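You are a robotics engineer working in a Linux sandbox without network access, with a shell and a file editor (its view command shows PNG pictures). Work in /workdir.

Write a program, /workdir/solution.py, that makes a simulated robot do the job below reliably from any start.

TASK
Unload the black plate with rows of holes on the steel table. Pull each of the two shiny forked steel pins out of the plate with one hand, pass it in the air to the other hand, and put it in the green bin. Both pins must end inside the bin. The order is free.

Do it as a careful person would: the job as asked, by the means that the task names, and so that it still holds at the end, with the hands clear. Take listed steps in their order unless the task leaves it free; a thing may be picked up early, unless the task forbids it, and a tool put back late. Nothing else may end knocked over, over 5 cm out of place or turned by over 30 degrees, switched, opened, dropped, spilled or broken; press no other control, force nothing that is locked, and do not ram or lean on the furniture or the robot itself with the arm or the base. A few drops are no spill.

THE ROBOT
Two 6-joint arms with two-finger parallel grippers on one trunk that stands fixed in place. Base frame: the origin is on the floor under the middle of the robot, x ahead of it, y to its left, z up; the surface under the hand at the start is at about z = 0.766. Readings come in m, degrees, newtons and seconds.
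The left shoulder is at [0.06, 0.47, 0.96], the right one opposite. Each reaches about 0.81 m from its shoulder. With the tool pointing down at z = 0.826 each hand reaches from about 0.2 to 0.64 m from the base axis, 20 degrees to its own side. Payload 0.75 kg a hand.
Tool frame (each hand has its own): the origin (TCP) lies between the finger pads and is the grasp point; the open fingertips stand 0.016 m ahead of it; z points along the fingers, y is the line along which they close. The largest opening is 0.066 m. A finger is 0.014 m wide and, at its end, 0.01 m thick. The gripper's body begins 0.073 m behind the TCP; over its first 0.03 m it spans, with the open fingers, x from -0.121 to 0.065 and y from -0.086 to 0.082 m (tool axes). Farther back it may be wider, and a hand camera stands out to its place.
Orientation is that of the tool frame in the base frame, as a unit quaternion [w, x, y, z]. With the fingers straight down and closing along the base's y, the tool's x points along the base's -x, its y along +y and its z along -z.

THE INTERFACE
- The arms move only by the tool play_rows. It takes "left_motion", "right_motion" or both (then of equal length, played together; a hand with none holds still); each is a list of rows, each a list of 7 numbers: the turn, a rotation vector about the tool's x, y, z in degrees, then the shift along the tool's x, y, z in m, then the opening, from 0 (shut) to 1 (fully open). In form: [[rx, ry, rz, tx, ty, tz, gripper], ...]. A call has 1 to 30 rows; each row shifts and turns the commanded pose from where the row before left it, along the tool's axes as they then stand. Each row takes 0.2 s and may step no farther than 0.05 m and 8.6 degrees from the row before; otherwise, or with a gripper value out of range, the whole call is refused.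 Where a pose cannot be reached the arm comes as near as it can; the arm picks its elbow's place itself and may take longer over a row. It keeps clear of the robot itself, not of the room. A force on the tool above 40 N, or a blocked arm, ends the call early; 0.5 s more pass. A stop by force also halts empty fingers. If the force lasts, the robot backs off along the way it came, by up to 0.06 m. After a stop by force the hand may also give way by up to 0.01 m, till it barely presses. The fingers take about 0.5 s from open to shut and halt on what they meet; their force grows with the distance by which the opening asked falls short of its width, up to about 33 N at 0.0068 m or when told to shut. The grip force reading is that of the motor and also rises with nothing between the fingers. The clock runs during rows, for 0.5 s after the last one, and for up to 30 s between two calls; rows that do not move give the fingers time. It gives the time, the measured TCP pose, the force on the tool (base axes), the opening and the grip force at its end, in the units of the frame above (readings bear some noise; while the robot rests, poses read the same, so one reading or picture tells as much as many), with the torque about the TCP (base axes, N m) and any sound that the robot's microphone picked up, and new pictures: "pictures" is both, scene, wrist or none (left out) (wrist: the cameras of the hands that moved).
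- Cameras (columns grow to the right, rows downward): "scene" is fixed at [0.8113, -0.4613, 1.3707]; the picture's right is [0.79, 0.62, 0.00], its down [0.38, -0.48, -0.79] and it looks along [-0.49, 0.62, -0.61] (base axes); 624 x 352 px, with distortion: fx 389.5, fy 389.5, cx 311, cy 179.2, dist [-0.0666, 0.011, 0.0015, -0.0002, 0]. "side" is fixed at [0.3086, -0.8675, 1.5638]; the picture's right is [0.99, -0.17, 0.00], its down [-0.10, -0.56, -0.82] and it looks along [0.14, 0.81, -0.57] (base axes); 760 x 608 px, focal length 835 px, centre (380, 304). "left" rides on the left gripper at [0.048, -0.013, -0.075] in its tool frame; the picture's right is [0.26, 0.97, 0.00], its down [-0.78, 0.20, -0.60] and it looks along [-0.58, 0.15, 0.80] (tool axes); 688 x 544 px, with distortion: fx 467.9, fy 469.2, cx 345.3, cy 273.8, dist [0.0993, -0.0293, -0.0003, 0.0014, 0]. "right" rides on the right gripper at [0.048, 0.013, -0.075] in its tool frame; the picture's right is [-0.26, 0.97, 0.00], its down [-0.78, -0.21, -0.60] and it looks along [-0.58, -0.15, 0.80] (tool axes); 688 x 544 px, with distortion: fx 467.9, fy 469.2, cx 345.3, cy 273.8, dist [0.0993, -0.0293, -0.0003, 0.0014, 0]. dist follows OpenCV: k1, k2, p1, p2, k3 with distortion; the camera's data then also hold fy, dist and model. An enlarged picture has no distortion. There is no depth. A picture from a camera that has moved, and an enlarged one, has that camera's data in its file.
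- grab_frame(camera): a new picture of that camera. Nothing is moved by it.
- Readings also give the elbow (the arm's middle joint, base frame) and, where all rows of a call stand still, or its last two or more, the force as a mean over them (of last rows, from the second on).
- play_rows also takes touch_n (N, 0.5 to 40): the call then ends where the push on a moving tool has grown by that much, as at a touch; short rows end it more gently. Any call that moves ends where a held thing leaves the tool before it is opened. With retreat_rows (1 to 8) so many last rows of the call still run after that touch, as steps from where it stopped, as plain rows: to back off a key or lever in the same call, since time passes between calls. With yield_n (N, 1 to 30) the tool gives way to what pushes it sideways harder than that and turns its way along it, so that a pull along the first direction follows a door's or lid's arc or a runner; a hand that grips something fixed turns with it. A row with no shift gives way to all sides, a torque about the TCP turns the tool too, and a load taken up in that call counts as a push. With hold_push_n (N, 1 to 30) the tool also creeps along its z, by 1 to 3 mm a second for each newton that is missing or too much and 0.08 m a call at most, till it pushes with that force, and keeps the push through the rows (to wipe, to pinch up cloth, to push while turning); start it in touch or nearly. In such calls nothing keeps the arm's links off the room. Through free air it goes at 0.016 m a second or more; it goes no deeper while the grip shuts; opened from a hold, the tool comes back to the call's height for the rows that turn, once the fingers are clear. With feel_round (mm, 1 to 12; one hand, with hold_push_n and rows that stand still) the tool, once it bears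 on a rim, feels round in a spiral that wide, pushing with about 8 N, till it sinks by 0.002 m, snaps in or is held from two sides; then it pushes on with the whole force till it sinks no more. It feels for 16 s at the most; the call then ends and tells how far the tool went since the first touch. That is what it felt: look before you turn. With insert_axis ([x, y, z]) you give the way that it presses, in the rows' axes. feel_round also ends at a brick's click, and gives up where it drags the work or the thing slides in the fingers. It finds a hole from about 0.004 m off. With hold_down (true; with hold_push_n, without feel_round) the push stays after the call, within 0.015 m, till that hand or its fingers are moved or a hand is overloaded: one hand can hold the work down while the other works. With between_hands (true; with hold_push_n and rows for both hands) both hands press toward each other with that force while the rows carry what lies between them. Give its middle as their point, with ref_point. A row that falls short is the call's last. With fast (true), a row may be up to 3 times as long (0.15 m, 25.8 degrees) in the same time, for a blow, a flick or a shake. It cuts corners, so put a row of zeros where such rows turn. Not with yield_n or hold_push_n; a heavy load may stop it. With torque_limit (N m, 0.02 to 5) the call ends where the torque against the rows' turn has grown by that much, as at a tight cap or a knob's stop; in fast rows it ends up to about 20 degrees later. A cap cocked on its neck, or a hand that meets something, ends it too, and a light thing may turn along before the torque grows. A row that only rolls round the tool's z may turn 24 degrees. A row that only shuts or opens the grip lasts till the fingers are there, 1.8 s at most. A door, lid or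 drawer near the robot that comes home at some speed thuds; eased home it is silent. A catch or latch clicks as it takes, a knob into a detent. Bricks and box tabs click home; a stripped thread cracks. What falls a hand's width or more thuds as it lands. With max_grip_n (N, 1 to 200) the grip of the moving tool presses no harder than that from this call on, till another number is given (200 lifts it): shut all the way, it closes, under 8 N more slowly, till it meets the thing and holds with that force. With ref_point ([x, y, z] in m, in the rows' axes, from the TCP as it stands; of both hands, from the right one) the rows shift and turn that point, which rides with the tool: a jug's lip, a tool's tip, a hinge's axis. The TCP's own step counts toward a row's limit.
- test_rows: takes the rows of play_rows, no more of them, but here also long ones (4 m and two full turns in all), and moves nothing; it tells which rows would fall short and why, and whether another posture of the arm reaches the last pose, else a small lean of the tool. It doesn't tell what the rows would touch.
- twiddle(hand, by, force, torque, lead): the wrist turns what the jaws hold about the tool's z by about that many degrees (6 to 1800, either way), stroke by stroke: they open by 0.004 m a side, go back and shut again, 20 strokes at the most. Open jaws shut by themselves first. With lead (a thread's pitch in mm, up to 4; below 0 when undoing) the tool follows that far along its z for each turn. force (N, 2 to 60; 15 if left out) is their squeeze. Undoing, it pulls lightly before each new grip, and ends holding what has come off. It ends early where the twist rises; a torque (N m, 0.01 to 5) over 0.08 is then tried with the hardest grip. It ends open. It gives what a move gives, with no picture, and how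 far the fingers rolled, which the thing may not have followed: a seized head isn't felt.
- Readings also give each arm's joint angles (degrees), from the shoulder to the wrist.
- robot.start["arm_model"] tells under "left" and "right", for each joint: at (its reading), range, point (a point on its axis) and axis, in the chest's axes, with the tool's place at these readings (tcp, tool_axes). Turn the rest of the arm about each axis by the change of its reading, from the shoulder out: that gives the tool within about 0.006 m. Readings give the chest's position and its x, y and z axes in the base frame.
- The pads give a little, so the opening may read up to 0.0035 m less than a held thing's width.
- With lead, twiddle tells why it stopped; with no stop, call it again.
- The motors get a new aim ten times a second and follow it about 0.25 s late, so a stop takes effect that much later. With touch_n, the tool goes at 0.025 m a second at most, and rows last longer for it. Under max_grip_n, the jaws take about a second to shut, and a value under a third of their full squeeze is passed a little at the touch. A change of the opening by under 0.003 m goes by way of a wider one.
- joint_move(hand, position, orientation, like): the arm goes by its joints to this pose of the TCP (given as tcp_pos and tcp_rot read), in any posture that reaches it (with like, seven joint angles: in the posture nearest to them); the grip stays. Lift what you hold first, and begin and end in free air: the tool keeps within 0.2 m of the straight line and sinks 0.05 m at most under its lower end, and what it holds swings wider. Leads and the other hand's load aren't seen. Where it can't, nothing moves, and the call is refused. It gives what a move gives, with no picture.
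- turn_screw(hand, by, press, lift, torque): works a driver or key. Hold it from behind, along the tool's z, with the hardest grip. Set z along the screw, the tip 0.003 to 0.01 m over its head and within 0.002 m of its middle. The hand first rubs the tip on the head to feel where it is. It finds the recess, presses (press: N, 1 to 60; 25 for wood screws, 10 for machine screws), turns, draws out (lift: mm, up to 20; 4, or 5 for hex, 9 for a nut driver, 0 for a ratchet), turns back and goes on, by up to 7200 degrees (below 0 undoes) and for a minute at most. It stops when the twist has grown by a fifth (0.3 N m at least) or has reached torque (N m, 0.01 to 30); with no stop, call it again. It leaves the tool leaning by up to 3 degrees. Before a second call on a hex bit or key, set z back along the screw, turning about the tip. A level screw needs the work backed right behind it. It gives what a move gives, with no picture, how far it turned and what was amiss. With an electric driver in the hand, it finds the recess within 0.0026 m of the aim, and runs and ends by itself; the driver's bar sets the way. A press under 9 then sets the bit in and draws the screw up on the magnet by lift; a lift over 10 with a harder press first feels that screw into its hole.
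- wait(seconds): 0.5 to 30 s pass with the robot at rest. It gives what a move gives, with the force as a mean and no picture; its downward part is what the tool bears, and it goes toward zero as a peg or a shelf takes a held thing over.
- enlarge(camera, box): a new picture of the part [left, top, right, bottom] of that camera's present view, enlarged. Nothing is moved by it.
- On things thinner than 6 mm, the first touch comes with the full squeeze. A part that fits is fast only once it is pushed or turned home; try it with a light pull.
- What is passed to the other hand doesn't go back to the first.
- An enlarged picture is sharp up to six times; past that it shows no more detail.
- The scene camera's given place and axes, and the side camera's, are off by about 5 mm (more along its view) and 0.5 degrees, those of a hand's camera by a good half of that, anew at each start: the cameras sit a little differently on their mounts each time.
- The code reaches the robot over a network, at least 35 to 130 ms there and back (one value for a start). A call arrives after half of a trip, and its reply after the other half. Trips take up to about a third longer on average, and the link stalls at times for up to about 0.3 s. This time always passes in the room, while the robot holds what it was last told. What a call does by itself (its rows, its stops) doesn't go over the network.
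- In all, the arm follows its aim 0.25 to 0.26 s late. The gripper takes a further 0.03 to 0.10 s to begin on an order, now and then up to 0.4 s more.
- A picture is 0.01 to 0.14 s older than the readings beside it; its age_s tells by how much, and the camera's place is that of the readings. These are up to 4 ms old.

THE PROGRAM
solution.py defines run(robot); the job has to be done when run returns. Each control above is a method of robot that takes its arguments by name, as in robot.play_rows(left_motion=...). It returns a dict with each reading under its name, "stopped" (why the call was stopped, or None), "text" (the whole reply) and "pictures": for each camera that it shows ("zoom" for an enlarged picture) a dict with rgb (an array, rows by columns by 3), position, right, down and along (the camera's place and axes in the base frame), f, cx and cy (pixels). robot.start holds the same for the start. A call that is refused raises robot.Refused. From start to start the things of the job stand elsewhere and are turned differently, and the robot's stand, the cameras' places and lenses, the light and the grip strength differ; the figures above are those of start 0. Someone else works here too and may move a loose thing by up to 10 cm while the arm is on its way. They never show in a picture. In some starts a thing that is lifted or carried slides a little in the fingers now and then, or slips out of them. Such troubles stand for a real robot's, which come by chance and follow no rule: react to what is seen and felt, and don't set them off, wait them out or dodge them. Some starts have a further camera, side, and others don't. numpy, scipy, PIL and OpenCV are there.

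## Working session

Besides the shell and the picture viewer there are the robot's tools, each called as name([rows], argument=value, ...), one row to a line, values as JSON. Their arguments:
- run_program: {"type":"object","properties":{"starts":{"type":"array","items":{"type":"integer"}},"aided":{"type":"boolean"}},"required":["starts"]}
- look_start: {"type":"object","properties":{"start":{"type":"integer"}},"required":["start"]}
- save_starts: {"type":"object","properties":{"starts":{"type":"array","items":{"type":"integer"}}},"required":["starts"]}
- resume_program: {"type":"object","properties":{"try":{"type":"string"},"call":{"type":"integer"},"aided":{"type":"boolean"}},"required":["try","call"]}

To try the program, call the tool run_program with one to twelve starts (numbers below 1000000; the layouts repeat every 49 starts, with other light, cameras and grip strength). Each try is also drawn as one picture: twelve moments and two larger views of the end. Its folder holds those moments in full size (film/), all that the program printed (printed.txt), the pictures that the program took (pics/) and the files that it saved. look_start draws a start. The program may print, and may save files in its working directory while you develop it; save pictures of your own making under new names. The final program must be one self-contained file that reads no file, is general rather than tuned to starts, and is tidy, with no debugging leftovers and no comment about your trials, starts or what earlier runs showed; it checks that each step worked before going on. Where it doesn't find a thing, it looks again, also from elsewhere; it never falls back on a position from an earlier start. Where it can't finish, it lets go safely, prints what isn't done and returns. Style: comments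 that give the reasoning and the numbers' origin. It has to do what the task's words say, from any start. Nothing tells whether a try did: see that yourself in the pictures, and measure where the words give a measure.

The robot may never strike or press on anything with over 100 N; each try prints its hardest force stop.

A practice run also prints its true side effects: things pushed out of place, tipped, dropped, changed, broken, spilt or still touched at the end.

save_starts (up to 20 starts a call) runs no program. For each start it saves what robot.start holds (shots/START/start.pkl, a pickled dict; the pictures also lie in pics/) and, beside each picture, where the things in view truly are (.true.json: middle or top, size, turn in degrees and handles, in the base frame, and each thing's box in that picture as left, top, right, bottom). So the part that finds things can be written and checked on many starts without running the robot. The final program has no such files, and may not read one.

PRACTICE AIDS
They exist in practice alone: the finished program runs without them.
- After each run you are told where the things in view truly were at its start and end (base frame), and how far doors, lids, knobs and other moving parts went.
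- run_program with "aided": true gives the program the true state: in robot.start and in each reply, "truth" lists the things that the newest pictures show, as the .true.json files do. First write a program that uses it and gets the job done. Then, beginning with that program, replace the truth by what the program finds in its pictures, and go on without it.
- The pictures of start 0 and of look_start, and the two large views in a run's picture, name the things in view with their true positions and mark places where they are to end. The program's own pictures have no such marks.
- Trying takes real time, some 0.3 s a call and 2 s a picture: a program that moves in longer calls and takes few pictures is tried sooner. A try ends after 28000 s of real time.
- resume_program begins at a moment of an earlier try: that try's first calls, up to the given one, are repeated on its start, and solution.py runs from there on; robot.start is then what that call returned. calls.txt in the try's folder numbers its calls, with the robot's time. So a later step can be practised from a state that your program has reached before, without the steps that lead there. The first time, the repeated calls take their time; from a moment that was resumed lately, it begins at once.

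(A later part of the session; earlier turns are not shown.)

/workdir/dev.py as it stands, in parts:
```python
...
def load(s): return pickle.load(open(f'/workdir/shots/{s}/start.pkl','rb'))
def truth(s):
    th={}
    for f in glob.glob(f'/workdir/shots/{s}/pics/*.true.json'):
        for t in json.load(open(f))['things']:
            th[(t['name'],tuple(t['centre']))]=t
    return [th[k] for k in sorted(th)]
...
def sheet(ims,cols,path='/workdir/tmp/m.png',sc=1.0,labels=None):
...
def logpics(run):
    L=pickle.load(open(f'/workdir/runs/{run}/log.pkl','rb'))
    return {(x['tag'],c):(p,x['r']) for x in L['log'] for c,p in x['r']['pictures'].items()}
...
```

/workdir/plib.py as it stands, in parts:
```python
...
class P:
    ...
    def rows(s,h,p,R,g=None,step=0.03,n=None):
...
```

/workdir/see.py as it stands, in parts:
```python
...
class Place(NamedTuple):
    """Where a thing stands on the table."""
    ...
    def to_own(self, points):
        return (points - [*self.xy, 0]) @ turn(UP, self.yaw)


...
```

View /workdir/tmp/m.png

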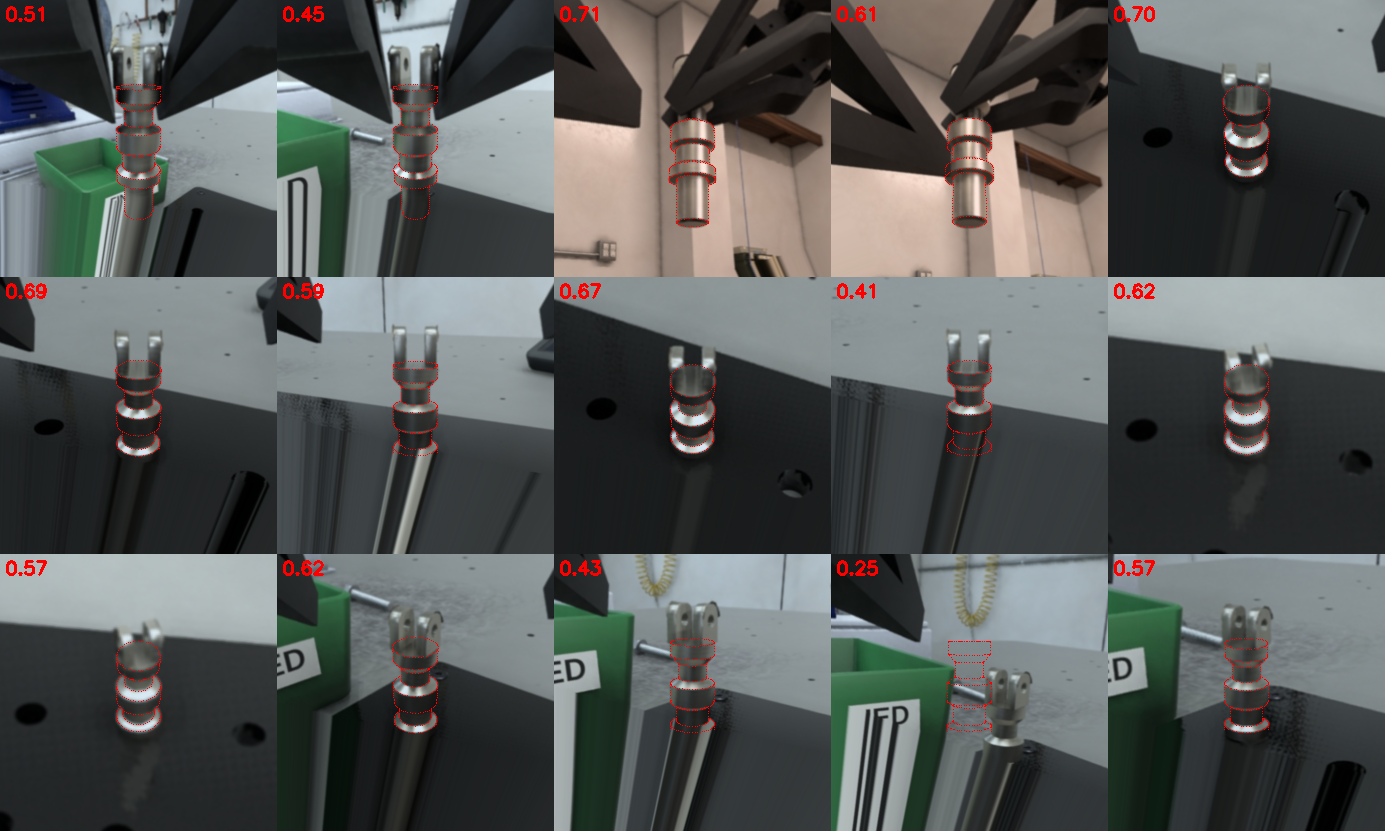

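```bash
cd /workdir; python3 -c "
from dev import *
B=logpics('005_start0')
print(list(B))
sheet([B[t,'right'][0]['rgb'] for t in ('look0','look1','pin t30 d0.12','pin2 t60 d0.07')],2,'tmp/m2.png')"
```

```text
[('look0', 'right'), ('look1', 'right'), ('pin t0 d0.12', 'right'), ('pin t0 d0.07', 'right'), ('pin t0 d0.04', 'right'), ('pin t30 d0.12', 'right'), ('pin t30 d0.07', 'right'), ('pin t30 d0.04', 'right'), ('pin t45 d0.12', 'right'), ('pin t45 d0.07', 'right'), ('pin t45 d0.04', 'right'), ('pin t60 d0.12', 'right'), ('pin t60 d0.07', 'right'), ('pin t60 d0.04', 'right'), ('pin2 t45 d0.12', 'right'), ('pin2 t45 d0.07', 'right'), ('pin2 t45 d0.04', 'scene'), ('pin2 t45 d0.04', 'right'), ('pin2 t60 d0.12', 'right'), ('pin2 t60 d0.07', 'right'), ('pin2 t60 d0.04', 'scene'), ('pin2 t60 d0.04', 'right')]
```

View /workdir/tmp/m2.png

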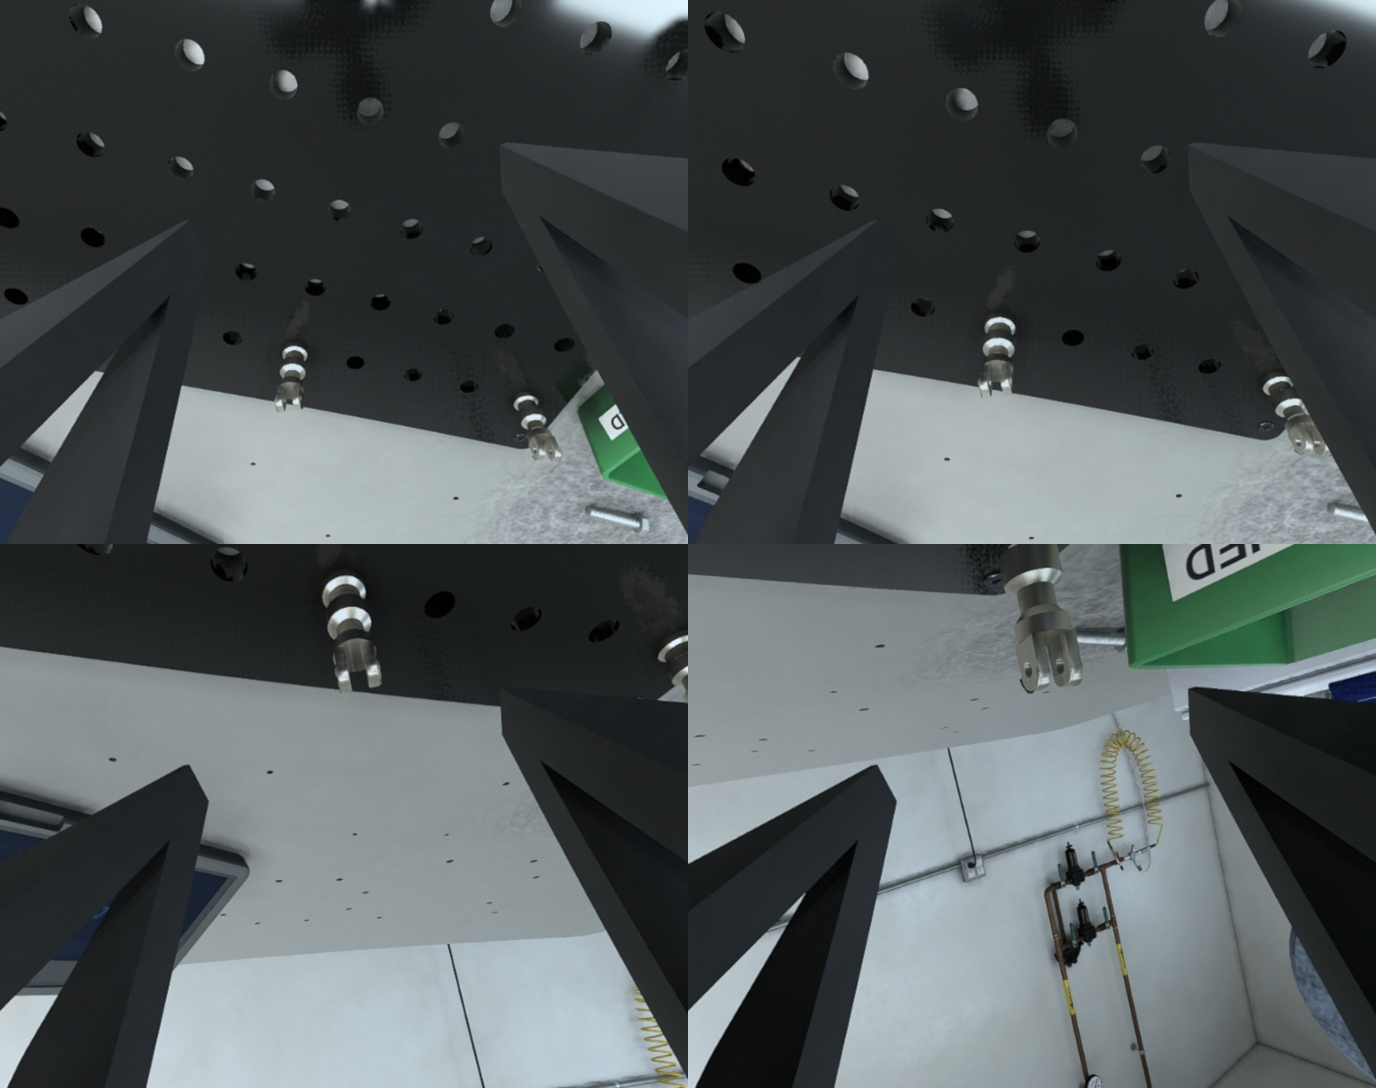

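```bash
cd /workdir; ls runs/006_start0 runs/006_start0/pics | head -80; cat runs/006_start0/calls.txt | cut -c1-200 | head -20; python3 -c "
from dev import *
import pickle
L=pickle.load(open('runs/006_start0/log.pkl','rb'))
ims=[p['rgb'] for x in L['log'] if x['tag'] in('z meet','z pin','z grasp') for p in x['r']['pictures'].values()]
print([i.shape for i in ims]); sheet(ims,2)
print(L['log'][6]['r']['text'])"
```

```text
runs/006_start0:
calls.txt
film
film.png
log.pkl
pics
printed.txt
solution.py

runs/006_start0/pics:
000_left.json
000_left.png
000_right.json
000_right.png
000_scene.json
000_scene.png
000_side.json
000_side.png
009_right.json
009_right.png
010_zoom.json
010_zoom.png
011_right.json
011_right.png
013_right.json
013_right.png
014_zoom.json
014_zoom.png
018_left.json
018_left.png
019_left.json
019_left.png
021_left.json
021_left.png
022_right.json
022_right.png
023_zoom.json
023_zoom.png
024_zoom.json
024_zoom.png
025_left.json
025_left.png
026_right.json
026_right.png
027_right.json
027_right.png
029_left.json
029_left.png
030_left.json
030_left.png
030_scene.json
030_scene.png
1 2.6 s play_rows
2 5.0 s play_rows
3 7.5 s play_rows
4 9.2 s play_rows
5 10.9 s play_rows
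6 12.5 s play_rows
7 13.7 s play_rows
8 13.8 s enlarge
9 17.0 s play_rows
10 20.2 s play_rows
11 20.3 s enlarge
12 22.5 s play_rows
13 25.1 s play_rows
14 26.7 s play_rows
15 28.3 s play_rows
16 30.0 s play_rows
17 30.1 s grab_frame
18 30.2 s enlarge
19 30.3 s enlarge
20 31.5 s play_rows
[(608, 760, 3), (608, 760, 3), (608, 760, 3), (350, 624, 3)]
clock: 13.7
left_tcp_pos: [0.2497, 0.1999, 0.9964]
left_tcp_rot: [-0.005, 0.459, 0.889, 0.004]
left_wrist_force: [5.0, -8.1, 0.4]
left_mean force: [5.29, -7.34, 0.3]
left_moment: [0.17, 0.16, 0.06]
left_finger_gap: 0.0659
left_grasp_force: 0.1
left_joint angles: [55.0, -3.7, 0.0, 106.6, -0.2, 77.8, 0.5]
left_elbow: [0.0816, 0.4364, 1.2647]
right_tcp_pos: [0.5554, 0.0053, 0.8062]
right_tcp_rot: [0.428, -0.329, 0.824, 0.173]
right_wrist_force: [-10.9, -13.3, 5.4]
right_mean force: [-10.33, -14.3, 5.39]
right_moment: [0.27, -0.31, 0.11]
right_finger_gap: 0.018
right_grasp_force: 32.9
right_joint angles: [43.8, 53.3, 0.0, 71.4, -9.7, 0.3, 9.9]
right_elbow: [0.2568, -0.2794, 1.0913]
right joints allow a turn about the tool's z of: [350.0, 0.0]
chest position: [0.0, -0.0, 0.96]
chest axes: [[1.0, 0.0, 0.0], [0.0, 1.0, 0.0], [0.0, 0.0, 1.0]]
```

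View /workdir/tmp/m.png

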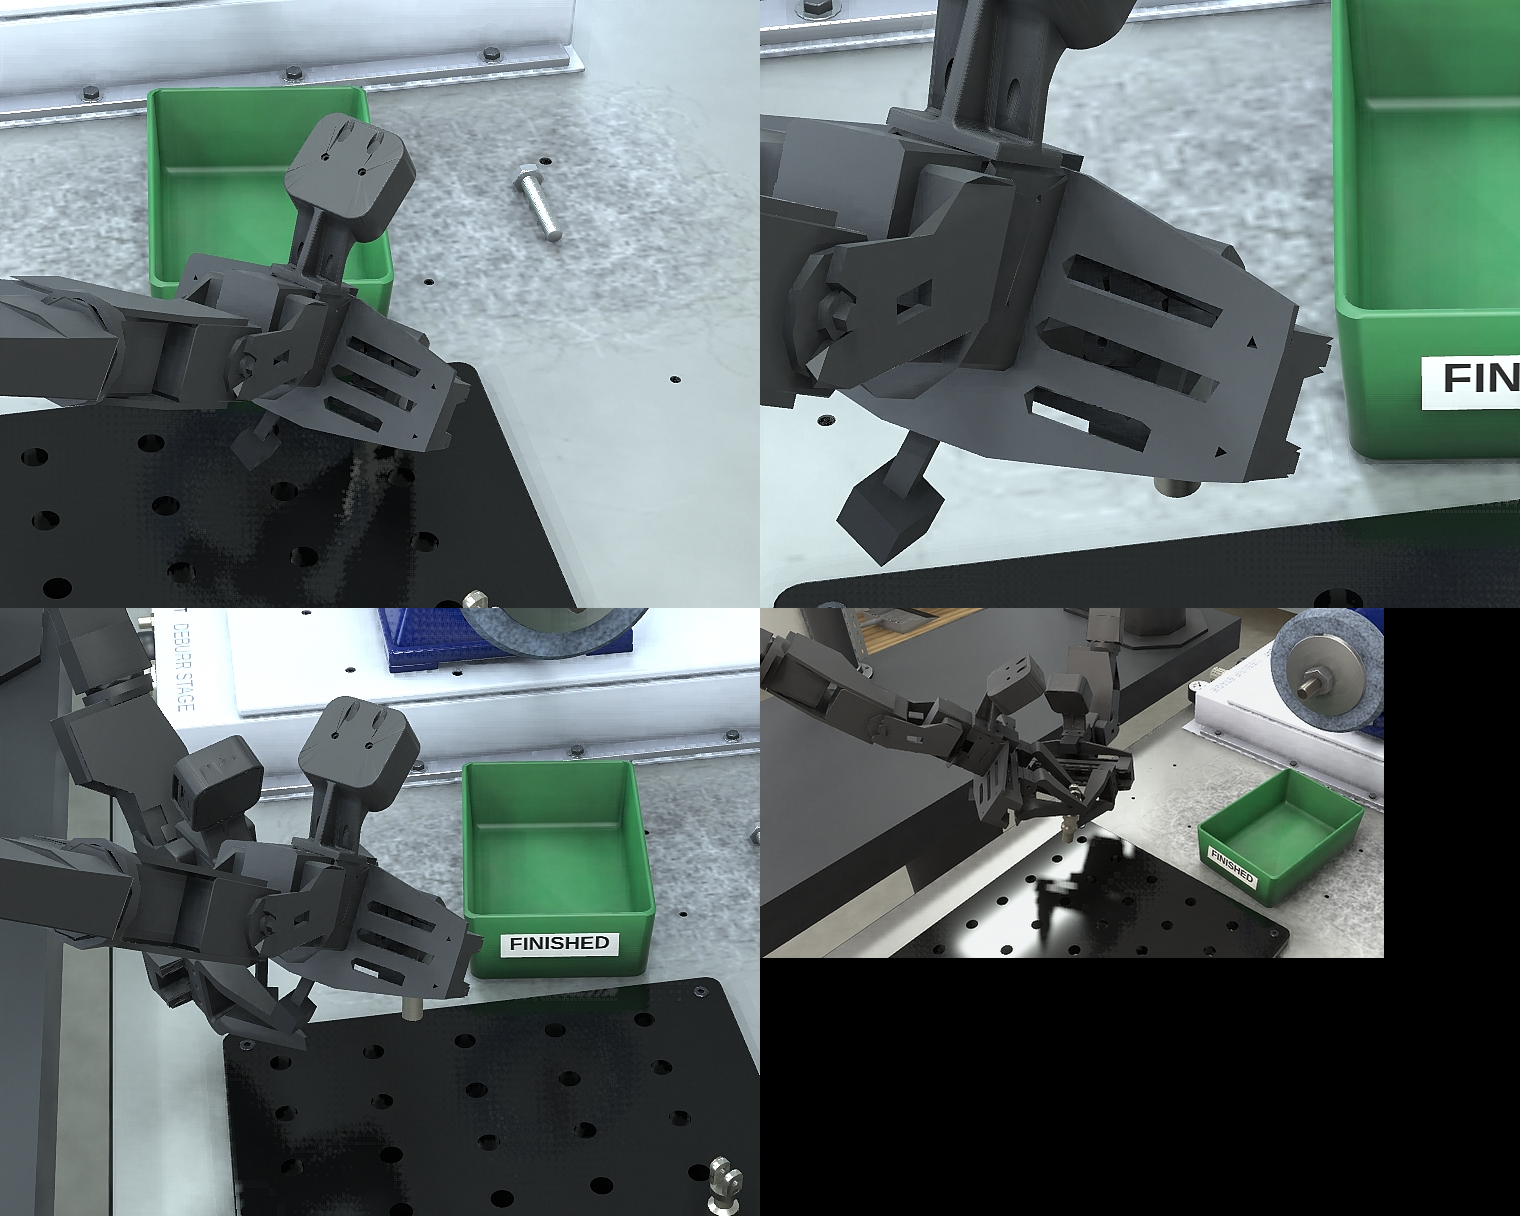

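```bash
cd /workdir; python3 -c "
from dev import load,truth; from see import *
import numpy as np
np.set_printoptions(precision=3,suppress=True,linewidth=200)
L=[];R=[];S=[];D=[];rows=[]
for s in range(69):
    d=load(s);T=truth(s)
    pins=sorted([t['centre'] for t in T if 'pin' in t['name']],key=lambda c:c[1]); b=[t for t in T if 'bin' in t['name']][0]
    bolt=[t['centre'] for t in T if t['name']=='bolt']
    L.append(d['left_tcp_pos']+d['left_tcp_rot']);R.append(d['right_tcp_pos']+d['right_tcp_rot']);S.append(d['pictures']['scene']['position'])
    far=np.array(pins[-1]); 
    if far[1]<-0.1: far=far+[0,0.185,0]
    q=np.abs(Place(np.array(b['centre'][:2]),b['yaw']).to_own(far)[:2])-BIN_HALF
    if s<49: rows.append((s,np.linalg.norm(np.maximum(q,0)),far[:2]-[0.555,0.005],b['centre'][:2],b['yaw'],bolt[:1],S[-1]))
print('L',np.min(L,0),np.max(L,0));print('R',np.min(R,0),np.max(R,0));print('S',np.min(S,0),np.max(S,0))
for r in rows: print(r[0],round(r[1],3),*r[2:])
"
```

```text
L [ 0.263  0.056  0.995 -0.005 -0.001  1.     0.002] [ 0.422  0.251  1.115 -0.002  0.002  1.     0.007]
R [ 0.261 -0.298  0.995 -0.005 -0.002  1.    -0.006] [ 0.428 -0.065  1.111 -0.002  0.001  1.    -0.003]
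S [-0.193 -0.786  1.339] [1.251 0.575 2.22 ]
0 0.319 [-0.02   0.575] [0.525, 0.162] -9.0 [[0.695, 0.18, 0.759]] [ 0.811 -0.461  1.371]
1 0.111 [0. 0.] [0.388, 0.145] 0.0 [] [ 1.032 -0.02   1.347]
2 0.099 [ 0.   -0.05] [0.385, 0.084] 90.0 [] [ 0.857 -0.478  1.35 ]
3 0.109 [0. 0.] [0.502, 0.171] -69.0 [[0.673, 0.18, 0.759]] [ 0.752 -0.38   1.493]
4 0.192 [0. 0.] [0.326, 0.199] 179.0 [[0.477, 0.18, 0.759]] [ 0.885 -0.395  1.356]
5 0.164 [0.   0.05] [0.352, 0.246] -172.0 [[0.55, 0.276, 0.759]] [ 0.826 -0.364  1.409]
6 0.381 [-0.02   0.625] [0.459, 0.184] -90.0 [[0.593, 0.23, 0.759]] [ 0.898 -0.29   1.384]
7 0.224 [ 0.05 -0.05] [0.351, 0.137] -59.0 [[0.6, 0.178, 0.759]] [ 0.692 -0.373  1.62 ]
8 0.252 [0. 0.] [0.284, 0.21] -15.0 [[0.55, 0.223, 0.759]] [0.942 0.288 1.457]
9 0.154 [0. 0.] [0.377, 0.202] -93.0 [[0.519, 0.18, 0.759]] [0.948 0.342 1.388]
10 0.34 [-0.02   0.576] [0.329, 0.176] -167.0 [[0.55, 0.135, 0.759]] [ 0.778 -0.646  1.781]
11 0.157 [0. 0.] [0.345, 0.15] 114.0 [[0.501, 0.18, 0.759]] [0.765 0.422 1.504]
12 0.12 [0. 0.] [0.467, 0.176] 133.0 [[0.61, 0.18, 0.759]] [1.049 0.217 1.341]
13 0.368 [-0.02   0.626] [0.312, 0.203] -62.0 [[0.506, 0.23, 0.759]] [ 0.656 -0.371  1.543]
14 0.139 [0.05 0.05] [0.414, 0.208] 103.0 [[0.6, 0.168, 0.759]] [ 0.94 -0.62  2.22]
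15 0.205 [0. 0.] [0.325, 0.191] -14.0 [[0.506, 0.18, 0.759]] [0.881 0.474 1.391]
16 0.122 [0. 0.] [0.437, 0.188] 28.0 [] [ 1.037 -0.154  1.339]
17 0.095 [0.05 0.05] [0.448, 0.193] 87.0 [[0.6, 0.269, 0.759]] [ 0.92  -0.234  1.454]
18 0.193 [0. 0.] [0.376, 0.214] -70.0 [[0.55, 0.244, 0.759]] [ 1.    -0.374  1.815]
19 0.164 [0. 0.] [0.358, 0.192] 28.0 [[0.496, 0.18, 0.759]] [ 0.611 -0.426  1.556]
20 0.175 [0.   0.05] [0.367, 0.27] 174.0 [[0.55, 0.295, 0.759]] [ 0.613 -0.285  1.616]
21 0.118 [ 0.   -0.05] [0.361, 0.072] -101.0 [[0.668, 0.13, 0.759]] [ 0.857 -0.404  1.42 ]
22 0.159 [0. 0.] [0.385, 0.154] 146.0 [[0.647, 0.18, 0.759]] [ 0.911 -0.436  1.837]
23 0.176 [0. 0.] [0.378, 0.207] -76.0 [[0.625, 0.18, 0.759]] [ 0.754 -0.333  1.538]
24 0.288 [-0.02   0.576] [0.488, 0.188] -135.0 [[0.704, 0.18, 0.759]] [ 0.562 -0.387  1.571]
25 0.062 [0.   0.05] [0.497, 0.201] -163.0 [[0.656, 0.23, 0.759]] [0.942 0.296 1.451]
26 0.067 [ 0.   -0.05] [0.487, 0.124] -14.0 [] [ 0.786 -0.412  1.487]
27 0.189 [ 0.   -0.05] [0.352, 0.144] 113.0 [[0.511, 0.13, 0.759]] [0.816 0.271 1.554]
28 0.223 [0.05 0.05] [0.349, 0.236] -11.0 [] [0.697 0.453 1.619]
29 0.189 [0. 0.] [0.393, 0.249] 88.0 [[0.55, 0.127, 0.759]] [0.854 0.387 1.506]
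30 0.155 [0.   0.05] [0.316, 0.177] 89.0 [[0.472, 0.23, 0.759]] [0.946 0.575 1.754]
31 0.166 [0. 0.] [0.373, 0.204] -83.0 [] [ 0.762 -0.39   1.489]
32 0.203 [0.   0.05] [0.3, 0.243] 27.0 [[0.55, 0.188, 0.759]] [ 1.084 -0.435  1.668]
33 0.149 [ 0.   -0.05] [0.397, 0.151] 53.0 [[0.646, 0.13, 0.759]] [ 0.759 -0.543  1.384]
34 0.359 [-0.02   0.525] [0.314, 0.115] -75.0 [[0.55, 0.063, 0.759]] [ 0.808 -0.409  1.475]
35 0.064 [0.05 0.05] [0.606, 0.234] 143.0 [] [1.1   0.08  1.474]
36 0.178 [0.   0.05] [0.361, 0.265] -87.0 [[0.6, 0.23, 0.759]] [0.958 0.332 1.404]
37 0.092 [0.   0.05] [0.405, 0.193] 91.0 [[0.638, 0.23, 0.759]] [ 0.817 -0.262  1.487]
38 0.167 [0. 0.] [0.356, 0.202] 89.0 [] [0.836 0.225 1.56 ]
39 0.115 [0. 0.] [0.402, 0.166] -117.0 [] [ 0.639 -0.482  1.482]
40 0.201 [0. 0.] [0.367, 0.249] -91.0 [[0.6, 0.18, 0.759]] [ 0.883 -0.298  1.452]
41 0.19 [0. 0.] [0.334, 0.19] -71.0 [[0.55, 0.254, 0.759]] [0.803 0.514 1.423]
42 0.153 [ 0.   -0.05] [0.343, 0.088] -115.0 [[0.496, 0.13, 0.759]] [0.817 0.387 1.436]
43 0.171 [0.   0.05] [0.368, 0.271] -100.0 [[0.55, 0.29, 0.759]] [-0.193  0.501  1.395]
44 0.07 [ 0.   -0.05] [0.405, 0.063] -95.0 [[0.55, 0.174, 0.759]] [ 0.632 -0.48   1.53 ]
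45 0.36 [-0.02   0.625] [0.388, 0.212] -92.0 [[0.625, 0.23, 0.759]] [0.839 0.104 1.564]
46 0.107 [0.   0.05] [0.411, 0.209] 60.0 [] [ 0.798 -0.286  1.495]
47 0.215 [ 0.   -0.05] [0.357, 0.192] -77.0 [[0.62, 0.13, 0.759]] [0.683 0.376 1.614]
48 0.287 [-0.02   0.575] [0.4, 0.211] -5.0 [[0.518, 0.18, 0.759]] [ 0.604 -0.404  1.569]
```

```bash
cd /workdir; python3 -c "
import scipy,cv2,numpy,sys;print(scipy.__version__,cv2.__version__,numpy.__version__,sys.version)
from dev import *
A=logpics('006_start0')
print([k for k in A['right view','right'][1]])
sheet([A[t,'left'][0]['rgb'] for t in ('l1','l2','take d0.08','take d0.0')],2)"
```

```text
1.16.1 4.12.0 2.3.5 3.13.15 (main, Aug  5 2026, 12:25:43) [GCC 15.3.0]
['stopped', 'text', 'taken', 'truth', 'pictures']
```

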